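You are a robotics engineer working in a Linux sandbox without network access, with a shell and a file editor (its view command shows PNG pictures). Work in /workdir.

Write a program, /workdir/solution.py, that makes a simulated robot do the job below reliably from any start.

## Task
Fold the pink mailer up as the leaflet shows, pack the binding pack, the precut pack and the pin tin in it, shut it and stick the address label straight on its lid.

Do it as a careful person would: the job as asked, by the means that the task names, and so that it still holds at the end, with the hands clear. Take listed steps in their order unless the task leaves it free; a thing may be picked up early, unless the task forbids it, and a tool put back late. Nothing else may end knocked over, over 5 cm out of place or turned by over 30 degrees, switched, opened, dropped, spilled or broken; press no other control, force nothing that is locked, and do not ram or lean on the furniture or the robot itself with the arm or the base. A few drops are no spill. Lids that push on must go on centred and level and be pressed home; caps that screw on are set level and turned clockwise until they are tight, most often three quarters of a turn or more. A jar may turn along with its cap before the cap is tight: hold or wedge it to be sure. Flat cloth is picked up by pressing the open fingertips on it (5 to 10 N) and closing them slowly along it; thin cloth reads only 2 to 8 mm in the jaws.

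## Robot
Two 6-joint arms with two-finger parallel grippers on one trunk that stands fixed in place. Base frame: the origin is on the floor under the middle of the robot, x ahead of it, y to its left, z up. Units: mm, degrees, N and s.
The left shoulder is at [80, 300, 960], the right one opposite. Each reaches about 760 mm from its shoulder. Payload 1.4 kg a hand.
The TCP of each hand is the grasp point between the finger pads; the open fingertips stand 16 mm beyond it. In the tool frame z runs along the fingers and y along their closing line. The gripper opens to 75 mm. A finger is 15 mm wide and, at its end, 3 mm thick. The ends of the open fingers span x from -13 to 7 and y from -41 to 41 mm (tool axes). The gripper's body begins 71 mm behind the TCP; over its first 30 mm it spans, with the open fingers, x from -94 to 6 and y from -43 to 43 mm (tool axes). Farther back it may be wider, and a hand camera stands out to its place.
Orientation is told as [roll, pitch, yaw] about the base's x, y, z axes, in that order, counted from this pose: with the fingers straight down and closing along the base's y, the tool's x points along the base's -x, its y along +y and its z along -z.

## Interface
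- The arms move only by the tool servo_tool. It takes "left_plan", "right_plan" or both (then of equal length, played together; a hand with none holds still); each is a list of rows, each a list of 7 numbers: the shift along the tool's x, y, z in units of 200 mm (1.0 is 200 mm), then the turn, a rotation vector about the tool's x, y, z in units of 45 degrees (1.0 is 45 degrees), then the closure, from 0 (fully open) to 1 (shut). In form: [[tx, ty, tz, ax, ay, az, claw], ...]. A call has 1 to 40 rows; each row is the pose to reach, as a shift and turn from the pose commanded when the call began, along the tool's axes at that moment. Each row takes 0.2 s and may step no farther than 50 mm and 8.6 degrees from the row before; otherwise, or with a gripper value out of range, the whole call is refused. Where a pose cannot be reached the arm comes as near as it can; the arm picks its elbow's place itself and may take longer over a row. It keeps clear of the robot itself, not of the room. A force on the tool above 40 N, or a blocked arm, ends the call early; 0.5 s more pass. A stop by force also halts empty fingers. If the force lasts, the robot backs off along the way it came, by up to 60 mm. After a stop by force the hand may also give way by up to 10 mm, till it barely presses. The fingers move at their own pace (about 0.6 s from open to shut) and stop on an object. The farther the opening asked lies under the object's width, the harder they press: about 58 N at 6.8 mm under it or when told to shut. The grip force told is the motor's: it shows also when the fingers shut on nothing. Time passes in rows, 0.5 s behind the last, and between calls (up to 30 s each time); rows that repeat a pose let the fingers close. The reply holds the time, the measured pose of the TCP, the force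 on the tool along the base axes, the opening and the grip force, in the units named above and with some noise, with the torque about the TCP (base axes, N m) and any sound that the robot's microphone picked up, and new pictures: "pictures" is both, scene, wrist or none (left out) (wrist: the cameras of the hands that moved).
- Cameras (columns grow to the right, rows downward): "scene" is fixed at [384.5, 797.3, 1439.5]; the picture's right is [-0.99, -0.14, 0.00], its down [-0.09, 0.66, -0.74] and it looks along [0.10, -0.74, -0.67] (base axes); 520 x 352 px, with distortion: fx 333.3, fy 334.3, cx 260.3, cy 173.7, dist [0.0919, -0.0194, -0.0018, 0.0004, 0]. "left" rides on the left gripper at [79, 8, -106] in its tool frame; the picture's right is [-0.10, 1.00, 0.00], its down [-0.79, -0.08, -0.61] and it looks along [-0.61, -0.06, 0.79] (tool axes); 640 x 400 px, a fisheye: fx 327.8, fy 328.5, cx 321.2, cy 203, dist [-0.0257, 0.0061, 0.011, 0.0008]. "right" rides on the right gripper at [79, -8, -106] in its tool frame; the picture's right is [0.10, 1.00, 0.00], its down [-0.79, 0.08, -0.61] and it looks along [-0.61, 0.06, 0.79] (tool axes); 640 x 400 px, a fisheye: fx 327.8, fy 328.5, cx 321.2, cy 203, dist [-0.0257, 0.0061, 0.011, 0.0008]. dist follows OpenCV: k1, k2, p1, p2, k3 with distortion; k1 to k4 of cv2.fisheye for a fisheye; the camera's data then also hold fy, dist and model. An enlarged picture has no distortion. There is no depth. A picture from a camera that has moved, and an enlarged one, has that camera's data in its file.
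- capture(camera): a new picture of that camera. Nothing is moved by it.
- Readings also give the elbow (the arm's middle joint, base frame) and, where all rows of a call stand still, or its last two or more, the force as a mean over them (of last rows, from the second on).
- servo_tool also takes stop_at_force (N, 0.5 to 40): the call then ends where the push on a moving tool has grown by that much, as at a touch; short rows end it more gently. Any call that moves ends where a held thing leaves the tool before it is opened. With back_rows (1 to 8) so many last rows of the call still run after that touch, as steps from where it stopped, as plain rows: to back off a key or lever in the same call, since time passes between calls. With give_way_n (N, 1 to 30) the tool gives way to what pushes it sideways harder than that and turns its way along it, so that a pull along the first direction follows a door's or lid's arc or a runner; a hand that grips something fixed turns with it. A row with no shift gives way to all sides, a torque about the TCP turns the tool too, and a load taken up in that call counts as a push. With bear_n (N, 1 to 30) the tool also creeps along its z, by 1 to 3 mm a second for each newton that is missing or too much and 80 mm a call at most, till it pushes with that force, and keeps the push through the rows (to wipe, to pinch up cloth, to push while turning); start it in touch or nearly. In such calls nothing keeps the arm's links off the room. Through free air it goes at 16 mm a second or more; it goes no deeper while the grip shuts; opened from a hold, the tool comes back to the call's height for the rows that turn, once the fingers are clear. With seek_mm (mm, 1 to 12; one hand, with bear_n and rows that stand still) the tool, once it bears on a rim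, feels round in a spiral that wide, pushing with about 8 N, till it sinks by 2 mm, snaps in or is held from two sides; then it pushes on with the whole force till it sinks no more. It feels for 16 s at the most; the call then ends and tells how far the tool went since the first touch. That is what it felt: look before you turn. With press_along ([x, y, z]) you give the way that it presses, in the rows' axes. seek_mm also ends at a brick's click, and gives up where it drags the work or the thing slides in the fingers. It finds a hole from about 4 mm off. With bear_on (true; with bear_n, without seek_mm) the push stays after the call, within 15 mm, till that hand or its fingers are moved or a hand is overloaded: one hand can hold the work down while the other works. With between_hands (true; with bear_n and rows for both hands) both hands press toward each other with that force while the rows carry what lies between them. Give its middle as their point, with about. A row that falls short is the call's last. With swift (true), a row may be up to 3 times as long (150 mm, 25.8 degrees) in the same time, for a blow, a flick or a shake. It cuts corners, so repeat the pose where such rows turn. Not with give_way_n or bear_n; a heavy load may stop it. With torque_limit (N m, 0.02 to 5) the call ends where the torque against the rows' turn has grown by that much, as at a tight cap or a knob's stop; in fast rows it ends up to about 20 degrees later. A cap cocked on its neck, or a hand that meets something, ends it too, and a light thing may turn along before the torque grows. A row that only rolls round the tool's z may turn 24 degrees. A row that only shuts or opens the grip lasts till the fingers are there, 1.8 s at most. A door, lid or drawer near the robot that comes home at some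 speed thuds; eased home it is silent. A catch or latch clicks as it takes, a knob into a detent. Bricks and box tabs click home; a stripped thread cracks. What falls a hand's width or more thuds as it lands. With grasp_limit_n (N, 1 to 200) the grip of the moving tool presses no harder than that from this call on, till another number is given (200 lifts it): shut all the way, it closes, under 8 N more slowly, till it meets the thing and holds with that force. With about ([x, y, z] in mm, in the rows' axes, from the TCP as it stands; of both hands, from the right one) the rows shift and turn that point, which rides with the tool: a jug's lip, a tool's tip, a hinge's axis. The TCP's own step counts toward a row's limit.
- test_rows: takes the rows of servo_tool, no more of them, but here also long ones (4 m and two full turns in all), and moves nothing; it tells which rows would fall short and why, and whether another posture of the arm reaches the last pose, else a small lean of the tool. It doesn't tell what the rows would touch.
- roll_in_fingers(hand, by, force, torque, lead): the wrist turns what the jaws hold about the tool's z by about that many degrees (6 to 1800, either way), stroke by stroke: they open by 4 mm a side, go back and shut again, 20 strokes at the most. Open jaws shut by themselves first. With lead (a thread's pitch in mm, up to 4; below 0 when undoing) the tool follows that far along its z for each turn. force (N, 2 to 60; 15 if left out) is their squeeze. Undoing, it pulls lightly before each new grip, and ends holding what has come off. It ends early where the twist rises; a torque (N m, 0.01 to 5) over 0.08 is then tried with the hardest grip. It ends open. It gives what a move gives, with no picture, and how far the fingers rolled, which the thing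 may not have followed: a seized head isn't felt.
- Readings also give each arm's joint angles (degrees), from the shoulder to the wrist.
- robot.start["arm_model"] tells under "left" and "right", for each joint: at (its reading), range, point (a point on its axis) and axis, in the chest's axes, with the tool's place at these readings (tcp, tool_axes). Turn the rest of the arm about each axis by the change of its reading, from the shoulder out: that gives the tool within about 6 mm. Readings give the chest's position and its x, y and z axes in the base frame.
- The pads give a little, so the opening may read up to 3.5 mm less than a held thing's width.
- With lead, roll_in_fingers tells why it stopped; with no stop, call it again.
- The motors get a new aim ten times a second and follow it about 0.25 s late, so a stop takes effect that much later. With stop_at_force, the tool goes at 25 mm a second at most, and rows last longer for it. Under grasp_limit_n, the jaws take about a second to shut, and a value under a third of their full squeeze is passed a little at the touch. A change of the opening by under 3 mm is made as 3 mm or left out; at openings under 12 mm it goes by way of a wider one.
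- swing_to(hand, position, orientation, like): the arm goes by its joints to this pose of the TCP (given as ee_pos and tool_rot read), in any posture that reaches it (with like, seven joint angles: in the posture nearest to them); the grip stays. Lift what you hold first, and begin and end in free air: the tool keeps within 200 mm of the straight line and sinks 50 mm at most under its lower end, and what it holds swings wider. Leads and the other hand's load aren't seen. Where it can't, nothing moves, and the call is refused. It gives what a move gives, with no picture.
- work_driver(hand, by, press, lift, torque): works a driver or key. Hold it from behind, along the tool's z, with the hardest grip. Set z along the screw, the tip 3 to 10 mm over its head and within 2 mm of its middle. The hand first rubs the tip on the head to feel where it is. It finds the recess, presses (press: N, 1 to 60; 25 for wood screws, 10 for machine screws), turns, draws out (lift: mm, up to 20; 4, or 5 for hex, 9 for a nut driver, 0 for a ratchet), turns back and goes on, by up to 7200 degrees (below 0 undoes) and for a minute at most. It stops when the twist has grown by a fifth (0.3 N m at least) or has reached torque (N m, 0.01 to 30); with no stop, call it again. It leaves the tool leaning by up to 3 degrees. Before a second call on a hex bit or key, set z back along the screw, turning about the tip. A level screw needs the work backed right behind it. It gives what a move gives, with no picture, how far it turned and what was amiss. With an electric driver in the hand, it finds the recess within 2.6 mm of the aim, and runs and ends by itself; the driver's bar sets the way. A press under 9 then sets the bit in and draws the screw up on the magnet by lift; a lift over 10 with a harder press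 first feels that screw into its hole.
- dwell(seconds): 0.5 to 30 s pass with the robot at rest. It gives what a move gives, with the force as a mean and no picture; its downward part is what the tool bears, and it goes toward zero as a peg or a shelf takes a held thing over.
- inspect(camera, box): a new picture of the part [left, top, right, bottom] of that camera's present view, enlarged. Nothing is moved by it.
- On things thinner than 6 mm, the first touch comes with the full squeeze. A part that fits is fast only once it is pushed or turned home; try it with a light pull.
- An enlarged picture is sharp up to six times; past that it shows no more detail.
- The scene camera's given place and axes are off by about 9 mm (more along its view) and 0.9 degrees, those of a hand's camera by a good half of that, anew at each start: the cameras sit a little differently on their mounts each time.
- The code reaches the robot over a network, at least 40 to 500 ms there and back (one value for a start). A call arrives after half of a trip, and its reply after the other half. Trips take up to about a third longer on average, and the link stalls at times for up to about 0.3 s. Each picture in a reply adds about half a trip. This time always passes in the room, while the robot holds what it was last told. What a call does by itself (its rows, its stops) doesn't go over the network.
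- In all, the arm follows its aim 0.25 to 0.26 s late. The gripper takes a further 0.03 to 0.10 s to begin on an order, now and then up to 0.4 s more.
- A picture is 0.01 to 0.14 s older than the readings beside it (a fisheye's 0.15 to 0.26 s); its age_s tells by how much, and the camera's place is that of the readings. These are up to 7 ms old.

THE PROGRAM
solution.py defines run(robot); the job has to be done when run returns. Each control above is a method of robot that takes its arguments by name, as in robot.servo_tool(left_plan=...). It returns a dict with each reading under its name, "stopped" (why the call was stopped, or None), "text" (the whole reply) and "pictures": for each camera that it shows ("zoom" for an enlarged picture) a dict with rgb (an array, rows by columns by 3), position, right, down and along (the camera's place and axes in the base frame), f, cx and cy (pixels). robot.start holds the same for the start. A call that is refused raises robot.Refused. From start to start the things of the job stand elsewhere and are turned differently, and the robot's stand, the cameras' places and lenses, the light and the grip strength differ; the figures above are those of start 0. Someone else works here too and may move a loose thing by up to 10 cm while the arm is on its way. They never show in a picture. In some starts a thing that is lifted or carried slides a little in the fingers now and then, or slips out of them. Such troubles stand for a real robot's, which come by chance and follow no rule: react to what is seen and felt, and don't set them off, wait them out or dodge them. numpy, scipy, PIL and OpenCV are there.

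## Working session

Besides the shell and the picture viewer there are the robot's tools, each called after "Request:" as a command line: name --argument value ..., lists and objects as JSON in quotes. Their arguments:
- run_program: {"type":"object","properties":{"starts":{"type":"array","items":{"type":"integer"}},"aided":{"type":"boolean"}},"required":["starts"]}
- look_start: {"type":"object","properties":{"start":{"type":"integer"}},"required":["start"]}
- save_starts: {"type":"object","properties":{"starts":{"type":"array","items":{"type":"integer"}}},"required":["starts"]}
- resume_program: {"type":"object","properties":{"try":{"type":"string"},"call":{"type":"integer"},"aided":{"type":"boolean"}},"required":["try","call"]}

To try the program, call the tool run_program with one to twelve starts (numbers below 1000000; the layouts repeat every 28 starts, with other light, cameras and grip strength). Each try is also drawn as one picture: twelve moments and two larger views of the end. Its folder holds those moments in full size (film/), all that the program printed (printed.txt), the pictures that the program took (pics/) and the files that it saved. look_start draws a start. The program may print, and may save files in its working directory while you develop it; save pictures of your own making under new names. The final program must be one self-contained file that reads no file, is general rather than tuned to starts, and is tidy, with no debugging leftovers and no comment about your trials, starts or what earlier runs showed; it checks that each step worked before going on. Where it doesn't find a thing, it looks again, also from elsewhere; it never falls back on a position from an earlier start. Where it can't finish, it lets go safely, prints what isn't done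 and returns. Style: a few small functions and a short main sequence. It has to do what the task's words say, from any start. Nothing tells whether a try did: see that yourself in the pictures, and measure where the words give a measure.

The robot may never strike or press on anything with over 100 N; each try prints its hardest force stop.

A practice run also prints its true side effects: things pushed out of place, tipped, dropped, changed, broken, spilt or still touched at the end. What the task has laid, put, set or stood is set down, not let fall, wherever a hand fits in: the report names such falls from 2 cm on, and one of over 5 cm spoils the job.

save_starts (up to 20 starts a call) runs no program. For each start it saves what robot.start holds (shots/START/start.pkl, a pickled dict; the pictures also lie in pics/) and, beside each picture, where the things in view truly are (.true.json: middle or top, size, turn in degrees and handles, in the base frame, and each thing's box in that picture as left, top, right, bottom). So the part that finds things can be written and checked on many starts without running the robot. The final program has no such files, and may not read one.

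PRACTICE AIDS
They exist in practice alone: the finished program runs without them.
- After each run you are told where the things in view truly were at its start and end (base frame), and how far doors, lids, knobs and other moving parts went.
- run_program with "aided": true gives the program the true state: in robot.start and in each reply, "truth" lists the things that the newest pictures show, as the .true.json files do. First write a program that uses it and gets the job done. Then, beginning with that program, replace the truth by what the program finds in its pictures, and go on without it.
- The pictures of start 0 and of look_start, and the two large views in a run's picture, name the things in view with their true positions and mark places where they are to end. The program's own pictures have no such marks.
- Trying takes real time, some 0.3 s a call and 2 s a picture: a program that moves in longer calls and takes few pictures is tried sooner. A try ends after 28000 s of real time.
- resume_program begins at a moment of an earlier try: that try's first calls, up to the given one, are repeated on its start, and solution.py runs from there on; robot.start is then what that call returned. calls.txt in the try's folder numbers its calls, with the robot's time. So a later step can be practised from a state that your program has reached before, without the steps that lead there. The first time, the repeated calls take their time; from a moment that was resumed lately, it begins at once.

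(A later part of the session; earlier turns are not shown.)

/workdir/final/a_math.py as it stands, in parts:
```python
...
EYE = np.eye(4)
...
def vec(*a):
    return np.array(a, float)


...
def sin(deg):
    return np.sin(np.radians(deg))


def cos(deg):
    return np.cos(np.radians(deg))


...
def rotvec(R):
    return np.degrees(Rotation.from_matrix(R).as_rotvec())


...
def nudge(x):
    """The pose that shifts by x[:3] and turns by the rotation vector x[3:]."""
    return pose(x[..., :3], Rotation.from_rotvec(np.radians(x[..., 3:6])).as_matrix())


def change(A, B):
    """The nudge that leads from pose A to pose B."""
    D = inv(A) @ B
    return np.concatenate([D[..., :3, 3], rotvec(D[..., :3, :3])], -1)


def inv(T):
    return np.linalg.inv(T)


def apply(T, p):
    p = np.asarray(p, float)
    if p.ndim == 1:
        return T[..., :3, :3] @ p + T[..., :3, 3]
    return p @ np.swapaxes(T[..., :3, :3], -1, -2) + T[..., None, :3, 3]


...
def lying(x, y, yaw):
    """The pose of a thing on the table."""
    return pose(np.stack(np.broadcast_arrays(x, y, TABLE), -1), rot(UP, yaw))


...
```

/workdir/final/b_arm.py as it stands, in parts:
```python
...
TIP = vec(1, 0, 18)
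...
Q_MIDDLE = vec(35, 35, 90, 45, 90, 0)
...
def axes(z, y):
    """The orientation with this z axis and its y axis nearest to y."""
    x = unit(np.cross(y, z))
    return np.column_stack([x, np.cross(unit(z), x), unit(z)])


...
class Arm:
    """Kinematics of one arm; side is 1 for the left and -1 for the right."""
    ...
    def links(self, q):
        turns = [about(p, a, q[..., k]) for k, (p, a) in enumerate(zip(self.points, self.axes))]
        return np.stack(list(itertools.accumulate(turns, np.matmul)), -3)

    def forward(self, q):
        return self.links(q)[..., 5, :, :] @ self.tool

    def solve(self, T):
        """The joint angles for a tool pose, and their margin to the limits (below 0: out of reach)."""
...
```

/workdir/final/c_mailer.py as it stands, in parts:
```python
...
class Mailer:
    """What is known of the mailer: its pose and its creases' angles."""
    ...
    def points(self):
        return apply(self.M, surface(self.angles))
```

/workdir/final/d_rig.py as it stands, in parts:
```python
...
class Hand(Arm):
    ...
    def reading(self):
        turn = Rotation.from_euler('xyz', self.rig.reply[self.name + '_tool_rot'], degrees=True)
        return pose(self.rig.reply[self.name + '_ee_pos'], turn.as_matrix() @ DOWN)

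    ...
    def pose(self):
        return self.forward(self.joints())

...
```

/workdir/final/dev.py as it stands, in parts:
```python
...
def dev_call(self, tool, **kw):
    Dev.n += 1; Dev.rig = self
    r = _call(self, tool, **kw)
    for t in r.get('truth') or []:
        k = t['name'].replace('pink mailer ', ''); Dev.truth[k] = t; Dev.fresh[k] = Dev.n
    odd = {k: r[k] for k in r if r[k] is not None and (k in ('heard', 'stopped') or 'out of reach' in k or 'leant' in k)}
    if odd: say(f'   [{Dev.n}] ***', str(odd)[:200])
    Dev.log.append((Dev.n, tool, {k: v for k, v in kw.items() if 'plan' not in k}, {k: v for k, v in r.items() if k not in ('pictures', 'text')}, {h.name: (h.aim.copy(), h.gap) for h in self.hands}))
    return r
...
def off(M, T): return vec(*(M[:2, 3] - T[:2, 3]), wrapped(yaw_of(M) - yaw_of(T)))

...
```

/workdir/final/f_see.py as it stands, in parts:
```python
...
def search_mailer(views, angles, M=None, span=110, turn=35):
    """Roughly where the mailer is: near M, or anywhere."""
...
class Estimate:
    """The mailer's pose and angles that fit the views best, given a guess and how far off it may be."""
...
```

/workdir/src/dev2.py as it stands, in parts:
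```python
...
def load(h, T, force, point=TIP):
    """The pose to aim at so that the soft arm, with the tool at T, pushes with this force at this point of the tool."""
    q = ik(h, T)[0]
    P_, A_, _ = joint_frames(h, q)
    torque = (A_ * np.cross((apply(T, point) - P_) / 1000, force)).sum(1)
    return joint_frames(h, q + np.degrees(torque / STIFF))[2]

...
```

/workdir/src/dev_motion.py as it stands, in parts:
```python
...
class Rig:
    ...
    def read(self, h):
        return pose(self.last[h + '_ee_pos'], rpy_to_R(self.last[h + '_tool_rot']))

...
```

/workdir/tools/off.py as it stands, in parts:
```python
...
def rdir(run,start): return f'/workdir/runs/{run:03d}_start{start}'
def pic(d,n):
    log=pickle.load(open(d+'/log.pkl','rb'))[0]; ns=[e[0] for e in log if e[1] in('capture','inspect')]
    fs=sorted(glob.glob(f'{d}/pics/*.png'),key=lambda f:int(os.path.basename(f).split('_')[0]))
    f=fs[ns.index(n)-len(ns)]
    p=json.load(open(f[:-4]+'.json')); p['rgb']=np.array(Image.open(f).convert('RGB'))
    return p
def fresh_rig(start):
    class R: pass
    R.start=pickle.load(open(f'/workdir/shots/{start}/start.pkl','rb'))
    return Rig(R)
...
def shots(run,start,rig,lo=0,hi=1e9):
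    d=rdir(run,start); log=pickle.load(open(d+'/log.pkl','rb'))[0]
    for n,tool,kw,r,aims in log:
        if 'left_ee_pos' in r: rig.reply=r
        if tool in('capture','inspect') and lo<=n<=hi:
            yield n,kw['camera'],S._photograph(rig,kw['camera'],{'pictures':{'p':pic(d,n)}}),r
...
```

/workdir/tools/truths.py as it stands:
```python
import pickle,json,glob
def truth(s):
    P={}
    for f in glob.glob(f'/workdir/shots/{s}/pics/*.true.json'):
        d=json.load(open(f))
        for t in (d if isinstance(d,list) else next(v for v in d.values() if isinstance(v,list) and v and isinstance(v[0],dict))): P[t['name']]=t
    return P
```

View /workdir/view/a.png

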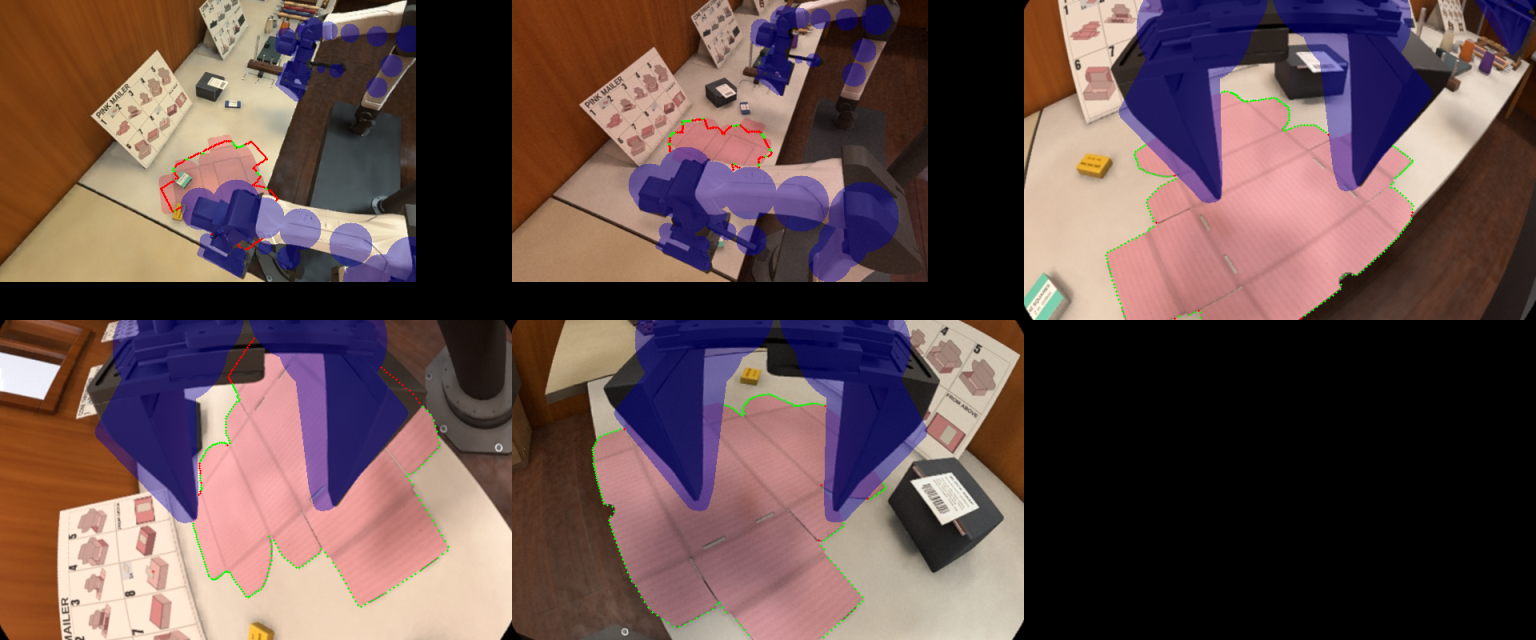

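```bash
cd /workdir && cat > /tmp/t4.py <<'E'
exec(open('/workdir/tools/off.py').read())
D={}
for s in (1,5,11,19):
    rig=fresh_rig(s); m=truth(s)['pink mailer']; M=lying(*m['centre'][:2],m['yaw']); flat=Mailer(EYE).angles
    log=pickle.load(open(rdir(58,s)+'/log.pkl','rb'))[0]; rows=[]
    for n,c,v,r in shots(58,s,rig):
        if c=='scene': continue
        h=getattr(rig,c)
        e=Estimate([v],search_mailer([v],flat,M,45,8),flat,np.repeat([25,5],3),{},20)
        q=h.solve(h.reading())[0]
        if e.seen>60 and e.agreement>.7: rows.append(dict(side=h.side,q=q,seen=inv(v.T)@e.M,cov=e.covariance,cam=h.camera,n=n))
    for side in (1,-1):
        R=[r for r in rows if r['side']==side]
        for a,b in zip([R[0]]+R,R): b['dir']=np.tanh((b['q']-a['q'])/2)
    D[s]=(M,rows); print(s,len(rows),np.mean([np.sqrt(np.diag(r['cov'])) for r in rows],0))
pickle.dump(D,open('/tmp/sight.pkl','wb'))
E
python3 /tmp/t4.py
cat > /tmp/t5.py <<'E'
exec(open('/workdir/tools/off.py').read())
D=pickle.load(open('/tmp/sight.pkl','rb'))
MASS=[(1,(80,0,1092),1.0),(2,(50,0,1346),0.9),(3,(0,0,1520),0.75),(5,None,0.75)]
def grav(A,q):
    L=A.links(q); tau=np.zeros(q.shape)
    ax=(L[...,:3,:3]@A.axes[:,:,None])[...,0]; org=(L[...,:3,:3]@A.points[:,:,None])[...,0]+L[...,:3,3]
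    for k,c,m in MASS:
        p=apply(L[:,k],A.mount+c) if c else apply(L[:,5]@A.tool,vec(-36,0,-90))
        t=(ax*np.cross((p[:,None]-org)/1000,(0,0,-9.81*m))).sum(-1); t[:,k+1:]=0; tau+=t
    return tau
def feats(A,q,d,kinds):
    g=grav(A,q)
    F={'off':(np.ones_like(q),3),'scale':(np.radians(q-Q_MIDDLE),1),'grav':(g/[1,3,3,1,.5,.3],1),'sgn':(np.tanh(g/.05),.5),'dir':(d,.3),'sin':(sin(q),1),'cos':(cos(q),1)}
    return np.stack([F[k][0] for k in kinds]),np.repeat([F[k][1] for k in kinds],6)
for kinds in (['off'],['off','scale'],['off','grav'],['off','scale','grav'],['off','scale','dir'],['off','scale','sgn'],['off','sin','cos']):
  print(kinds)
  for s,(M,rows) in D.items():
    out=[]
    for free in (0,1):
        P=[]
        for side in (1,-1):
            R=[r for r in rows if r['side']==side]; A=Arm(side); q=np.array([r['q'] for r in R])
            P.append((A,q,*feats(A,q,np.array([r['dir'] for r in R]),kinds),R[0]['cam'],np.array([r['seen'] for r in R]),np.array([np.linalg.cholesky(inv(r['cov']+np.diag(np.repeat([.3,.05],3)**2))).T for r in R])))
        n=6*len(kinds)+6
        def res(x,raw=False):
            B=M@nudge(vec(x[-3],x[-2],0,0,0,x[-1])); o=[];pr=[]
            for k,(A,q,F,sp,C,seen,W) in enumerate(P):
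                y=x[k*n:k*n+n]; T=A.forward(q+(F*y[:-6].reshape(-1,1,6)).sum(0)); cam=T@C@nudge(y[-6:])
                o.append(apply(cam@seen@inv(B)@T,TIP)-apply(T,TIP) if raw else (W@change(seen,inv(cam)@B)[...,None])[...,0]); pr+=[y[:-6]/sp,y[-6:]/np.repeat([3,.7],3)]
            return np.vstack(o) if raw else np.r_[np.vstack(o).ravel(),*pr,x[-3:]/([50,50,10] if free else [.4,.4,.3])]
        o=least_squares(res,np.zeros(2*n+3)); sd=np.sqrt(np.diag(inv(o.jac.T@o.jac)))[-3:]
        out.append(f'chi2 {2*o.cost:4.0f} tip {res(o.x,True).std(0)} blank {M[:2,:2]@o.x[-3:-1]} {o.x[-1]:.2f}'+(f' sd {sd}' if free else ''))
    print('  ',s,len(rows)*6,' | '.join(out))
E
python3 /tmp/t5.py
```

```text
1 40 [0.36 0.26 0.35 0.12 0.13 0.09]
5 39 [0.36 0.31 0.52 0.14 0.13 0.1 ]
11 39 [0.38 0.3  0.46 0.13 0.14 0.1 ]
19 40 [0.37 0.33 0.51 0.13 0.14 0.1 ]
['off']
   1 240 chi2  997 tip [0.71 1.03 1.16] blank [-0.09 -1.65] 0.36 | chi2  969 tip [0.72 1.02 1.16] blank [-0.19 -2.54] 0.28 sd [0.28 0.23 0.04]
   5 234 chi2 2439 tip [1.07 1.53 1.36] blank [10.17 -5.5 ] -1.09 | chi2 1299 tip [1.03 1.41 1.17] blank [12.84 -8.92] -1.33 sd [0.33 0.21 0.05]
   11 234 chi2 1085 tip [0.98 1.11 1.44] blank [-4.27  0.74] 0.64 | chi2  921 tip [0.99 1.02 1.42] blank [-5.66  1.66] 0.77 sd [0.33 0.28 0.05]
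   19 240 chi2 2131 tip [1.31 1.02 1.54] blank [10.05  1.94] 0.42 | chi2 1283 tip [1.22 1.07 1.45] blank [12.74  3.66] 0.56 sd [0.32 0.2  0.05]
['off', 'scale']
   1 240 chi2  790 tip [0.7  0.91 1.1 ] blank [-0.33 -0.27] 0.47 | chi2  785 tip [0.71 0.91 1.1 ] blank [-0.57 -0.85] 0.43 sd [0.57 0.53 0.07]
   5 234 chi2 1370 tip [0.83 1.4  1.46] blank [ 5.33 -1.91] -0.75 | chi2  942 tip [0.84 1.15 1.18] blank [10.91 -4.67] -0.94 sd [0.77 0.45 0.08]
   11 234 chi2  803 tip [0.87 1.02 1.48] blank [-2.63 -0.38] 0.46 | chi2  692 tip [0.89 0.81 1.4 ] blank [-6.76  1.97] 0.82 sd [0.52 0.7  0.08]
   19 240 chi2 1376 tip [0.94 1.33 1.55] blank [5.65 1.07] 0.37 | chi2  962 tip [0.9  1.   1.44] blank [11.35  1.59] 0.36 sd [0.68 0.42 0.08]
['off', 'grav']
   1 240 chi2  821 tip [0.74 0.97 1.11] blank [-0.78 -1.05] 0.40 | chi2  797 tip [0.76 0.97 1.11] blank [-1.22 -2.6 ] 0.26 sd [0.43 0.39 0.06]
   5 234 chi2 1718 tip [1.15 1.45 1.33] blank [ 7.01 -3.73] -0.93 | chi2 1037 tip [0.99 1.23 1.12] blank [10.77 -8.33] -1.29 sd [0.53 0.32 0.06]
   11 234 chi2  907 tip [0.9  1.07 1.38] blank [-3.56 -0.21] 0.53 | chi2  756 tip [0.93 0.93 1.37] blank [-6.66  1.37] 0.77 sd [0.43 0.5  0.06]
   19 240 chi2 1563 tip [1.26 1.21 1.5 ] blank [7.16 1.49] 0.39 | chi2 1028 tip [1.13 1.   1.43] blank [11.18  3.42] 0.57 sd [0.48 0.3  0.06]
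['off', 'scale', 'grav']
   1 240 chi2  733 tip [0.69 0.87 1.06] blank [-0.04 -0.1 ] 0.49 | chi2  730 tip [0.69 0.87 1.06] blank [-0.07 -0.19] 0.48 sd [0.67 0.6  0.08]
   5 234 chi2 1326 tip [0.88 1.36 1.45] blank [ 5.2  -1.89] -0.73 | chi2  867 tip [0.92 1.03 1.11] blank [11.79 -5.5 ] -0.98 sd [0.93 0.51 0.1 ]
   11 234 chi2  748 tip [0.83 0.98 1.45] blank [-2.31 -0.24] 0.43 | chi2  650 tip [0.82 0.81 1.32] blank [-6.8   2.52] 0.84 sd [0.6  0.78 0.09]
   19 240 chi2 1324 tip [0.87 1.39 1.5 ] blank [5.41 0.82] 0.32 | chi2  910 tip [0.87 0.98 1.4 ] blank [12.08  1.05] 0.27 sd [0.8  0.46 0.09]
['off', 'scale', 'dir']
   1 240 chi2  616 tip [0.64 0.82 0.96] blank [-0.23 -0.22] 0.46 | chi2  613 tip [0.64 0.82 0.96] blank [-0.4  -0.69] 0.43 sd [0.59 0.54 0.07]
   5 234 chi2 1191 tip [0.85 1.25 1.39] blank [ 5.35 -1.9 ] -0.74 | chi2  751 tip [0.86 0.97 1.14] blank [11.12 -4.91] -0.95 sd [0.79 0.45 0.09]
   11 234 chi2  677 tip [0.81 0.99 1.42] blank [-2.56 -0.49] 0.42 | chi2  573 tip [0.82 0.79 1.32] blank [-6.54  1.43] 0.74 sd [0.52 0.71 0.08]
   19 240 chi2 1225 tip [0.86 1.23 1.55] blank [5.69 1.04] 0.39 | chi2  799 tip [0.76 0.88 1.43] blank [11.65  1.47] 0.38 sd [0.69 0.42 0.08]
['off', 'scale', 'sgn']
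   1 240 chi2  737 tip [0.64 0.91 1.08] blank [-0.11 -0.2 ] 0.48 | chi2  733 tip [0.64 0.91 1.08] blank [-0.2  -0.62] 0.45 sd [0.62 0.55 0.07]
   5 234 chi2 1287 tip [0.83 1.32 1.4 ] blank [ 5.53 -2.16] -0.79 | chi2  795 tip [0.81 0.98 1.14] blank [11.42 -6.34] -1.11 sd [0.83 0.47 0.09]
   11 234 chi2  740 tip [0.78 0.99 1.51] blank [-2.6  -0.37] 0.48 | chi2  627 tip [0.82 0.81 1.37] blank [-7.03  2.24] 0.87 sd [0.55 0.74 0.08]
   19 240 chi2 1353 tip [0.92 1.3  1.54] blank [5.77 1.07] 0.36 | chi2  913 tip [0.87 0.95 1.43] blank [11.88  1.6 ] 0.34 sd [0.72 0.43 0.08]
['off', 'sin', 'cos']
   1 240 chi2  721 tip [0.71 0.89 1.08] blank [-0.23 -0.24] 0.49 | chi2  717 tip [0.72 0.89 1.08] blank [-0.41 -0.77] 0.45 sd [0.59 0.54 0.07]
   5 234 chi2 1326 tip [0.83 1.4  1.43] blank [ 5.22 -1.64] -0.72 | chi2  903 tip [0.85 1.14 1.13] blank [11.47 -3.92] -0.88 sd [0.83 0.47 0.09]
   11 234 chi2  755 tip [0.85 1.04 1.47] blank [-2.63 -0.29] 0.49 | chi2  636 tip [0.86 0.83 1.36] blank [-7.22  2.51] 0.91 sd [0.55 0.74 0.08]
   19 240 chi2 1206 tip [0.91 1.25 1.45] blank [5.5  0.95] 0.37 | chi2  809 tip [0.86 0.88 1.34] blank [11.22  1.73] 0.39 sd [0.69 0.42 0.08]
```

```bash
cd /workdir && cat > /tmp/t6.py <<'E'
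exec(open('/tmp/t5.py').read().split('for kinds in')[0])
def trial(kinds,mode,show=False):
  print(kinds,mode)
  for s,(M,rows) in D.items():
        P=[]
        for side in (1,-1):
            R=[r for r in rows if r['side']==side]; A=Arm(side); q=np.array([r['q'] for r in R])
            P.append((A,q,*feats(A,q,np.array([r['dir'] for r in R]),kinds),R[0]['cam'],np.array([r['seen'] for r in R]),np.array([np.linalg.cholesky(inv(r['cov']+np.diag(np.repeat([.3,.05],3)**2))).T for r in R])))
        n=6*len(kinds)+6
        def res(x,raw=False):
            o=[];pr=[]; G=pose((0,0,960))@nudge(x[-6:])@pose((0,0,-960)); pr.append(x[-6:]/([20,20,20,2,2,2] if 'body' in mode else [20,20,.01,.01,.01,2]))
            for k,(A,q,F,sp,C,seen,W) in enumerate(P):
                y=x[k*n:k*n+n]; b=x[2*n+6*k:2*n+6*k+6]; Mo=pose(A.mount+(60,0,900)); pr.append(b/([5,5,5,1,1,1] if 'mount' in mode else [.01]*6))
                T=G@Mo@nudge(b)@inv(Mo)@A.forward(q+(F*y[:-6].reshape(-1,1,6)).sum(0)); cam=T@C@nudge(y[-6:])
                o.append(np.c_[apply(M@inv(seen)@inv(cam)@T,TIP)-apply(T,TIP),rotvec((M@inv(seen)@inv(cam))[:,:3,:3])] if raw else (W@change(seen,inv(cam)@M)[...,None])[...,0]); pr+=[y[:-6]/sp,y[-6:]/np.repeat([3,.7],3)]
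            return np.vstack(o) if raw else np.r_[np.vstack(o).ravel(),*pr]
        o=least_squares(res,np.zeros(2*n+18))
        print('  ',s,f'chi2 {2*o.cost:4.0f} tip {res(o.x,True).std(0)} body {o.x[-6:].round(1)}',o.x[-18:-6].round(1) if 'mount' in mode else '')
        if show: print('      ',o.x[:n].round(1),'\n      ',o.x[n:2*n].round(1))
trial(['off'],'body'); trial(['off'],'body mount'); trial(['off','scale'],'body'); trial(['off','scale','dir'],'body mount');trial(['off','grav','dir','sgn'],'body',True)
E
python3 /tmp/t6.py
```

```text
['off'] body
   1 chi2  762 tip [0.77 0.92 0.77 0.2  0.19 0.17] body [-0.1  4.8 -0.9 -0.  -0.5 -0.3] 
   5 chi2 1018 tip [0.97 1.5  0.92 0.25 0.17 0.21] body [-16.1  -1.   -0.5   0.2  -0.8   1.1] 
   11 chi2  703 tip [0.95 1.05 1.03 0.23 0.14 0.15] body [ 3.   3.1 -2.3 -0.  -0.7 -0.5] 
   19 chi2  901 tip [1.17 1.06 1.04 0.23 0.14 0.17] body [-13.9   0.6  -1.8   0.3  -0.7  -0.5] 
['off'] body mount
   1 chi2  605 tip [0.74 0.81 0.74 0.12 0.17 0.15] body [ 0.8  4.2  0.7  0.1 -0.3 -0.2] [ 0.3  0.8 -0.2  0.4  0.3  0.  -0.2 -0.6  0.2 -0.3 -0.4  0. ]
   5 chi2  846 tip [0.95 1.25 1.02 0.17 0.17 0.17] body [-13.8   0.1   1.3   0.3  -0.6   0.8] [-1.2  3.6 -0.4  0.6 -0.1 -0.1  0.4 -3.6  0.5 -0.4 -0.1 -0.1]
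   11 chi2  620 tip [0.83 0.96 0.88 0.17 0.15 0.13] body [ 3.8  2.8 -0.7 -0.2 -0.7 -0.4] [ 0.6  2.6 -0.9  0.3  0.   0.1 -0.4 -2.5  0.8 -0.  -0.2  0. ]
   19 chi2  740 tip [1.04 0.96 0.92 0.17 0.14 0.16] body [-12.1   0.1   0.3  -0.   -0.5  -0.3] [ 0.3  3.1 -0.7  0.5 -0.2  0.1 -1.  -3.1  0.7 -0.2  0.   0.1]
['off', 'scale'] body
   1 chi2  522 tip [0.77 0.75 0.66 0.14 0.15 0.16] body [ 1.8  3.9 -1.9 -0.1 -0.7 -0.5] 
   5 chi2  571 tip [0.72 1.12 0.97 0.15 0.13 0.14] body [-11.2  -2.1  -3.4   0.1  -1.2   0.7] 
   11 chi2  441 tip [0.72 0.76 0.85 0.17 0.14 0.12] body [ 6.5  4.1 -6.5  0.1 -1.  -0.5] 
   19 chi2  465 tip [0.69 0.9  0.96 0.14 0.14 0.12] body [-9.3  1.3 -4.4  0.3 -1.  -0. ] 
['off', 'scale', 'dir'] body mount
   1 chi2  298 tip [0.63 0.6  0.67 0.12 0.14 0.1 ] body [ 2.2  4.1 -1.4  0.2 -0.3 -0.3] [ 0.4 -0.1 -0.   0.4  0.4  0.  -0.2  0.4 -0.1 -0.4 -0.4  0. ]
   5 chi2  410 tip [0.67 0.89 0.95 0.13 0.14 0.11] body [-10.9  -1.4  -4.2  -0.   -0.8   0.6] [-0.9  0.9 -1.7  0.6 -0.  -0.1  0.3 -1.   1.4  0.1 -0.2 -0. ]
   11 chi2  314 tip [0.61 0.73 0.73 0.13 0.13 0.1 ] body [ 6.2  3.4 -5.5 -0.1 -0.8 -0.3] [ 0.7  1.5 -0.3  0.3 -0.2  0.1 -0.3 -1.2 -0.  -0.2  0.   0. ]
   19 chi2  294 tip [0.57 0.74 0.92 0.14 0.13 0.1 ] body [-9.9  1.2 -3.2  0.2 -0.8 -0.1] [ 0.1  0.7 -1.1  0.3 -0.1  0.1 -0.7 -0.7  0.9  0.1 -0.1  0.1]
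['off', 'grav', 'dir', 'sgn'] body
   1 chi2  287 tip [0.64 0.63 0.64 0.12 0.14 0.13] body [ 1.3  4.4 -2.  -0.1 -0.8 -0.3] 
       [-0.4  0.2 -0.1 -0.1 -1.8 -1.6  0.   0.2  0.1  0.4  0.4 -0.3 -0.2 -0.  -0.  -0.  -0.1 -0.1  0.   0.  -0.   0.2  0.1 -0.3 -1.6 -0.9  3.2 -0.1  0.   0.4] 
       [ 0.2  0.2  0.1  0.4  0.8 -0.8  0.   0.2 -0.1  0.3  0.3 -0.1 -0.1 -0.   0.  -0.   0.  -0.   0.   0.   0.   0.1  0.   0.1  0.5  2.3  0.7 -0.3  0.2  0. ]
   5 chi2  443 tip [0.82 0.92 0.82 0.15 0.17 0.12] body [-13.4  -1.3  -4.3   0.1  -1.    1.1] 
       [ 0.8 -0.9  0.6 -4.3 -0.6  4.9 -0.   0.3  0.1  0.4  0.4  0.3 -0.1 -0.  -0.  -0.  -0.1 -0.1 -0.  -0.   0.   0.2  0.2 -0.1  1.4  3.8 12.8  0.4  0.3 -0.2] 
       [-1.  -0.9  0.5 -2.   0.4  0.3  0.   0.3 -0.   0.5  0.3 -0.  -0.1 -0.   0.   0.  -0.1 -0.  -0.  -0.   0.   0.1  0.1 -0.  -1.5 -1.3 -2.2  0.2 -0.6 -0.2]
   11 chi2  292 tip [0.72 0.75 0.67 0.15 0.13 0.1 ] body [ 5.8  3.6 -6.7  0.  -1.  -0.4] 
       [-0.8 -0.4  0.2  2.1 -2.  -0.2  0.   0.3 -0.1  0.5  0.1  0.1 -0.1 -0.  -0.  -0.  -0.1 -0.1  0.  -0.   0.   0.1  0.1 -0.2 -2.4  0.3 -3.8 -0.4  0.2  0.5] 
       [ 0.4 -0.6  0.9  0.8  0.4  1.9 -0.   0.2 -0.   0.1  0.   0.3 -0.1 -0.  -0.  -0.  -0.1 -0.  -0.  -0.   0.   0.2  0.  -0.   1.3  4.1 -1.4 -0.4  0.2  0.1]
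   19 chi2  342 tip [0.85 0.83 0.81 0.15 0.15 0.12] body [-11.3   0.8  -4.1   0.3  -1.   -0.3] 
       [-1.  -0.3  0.6 -2.7 -1.5  0.7 -0.   0.2  0.   0.4  0.3  0.2 -0.1 -0.  -0.  -0.  -0.  -0.  -0.  -0.   0.   0.1  0.  -0.1  3.4  2.2  3.9 -0.9  0.7  0. ] 
       [ 1.1 -0.4 -0.5 -3.1  1.5  0.7  0.   0.3  0.2  0.5  0.4 -0.2 -0.1  0.   0.   0.  -0.  -0.  -0.  -0.  -0.   0.1  0.1 -0.1 -1.9  1.1  1.1 -0.   0.5  0.7]
```

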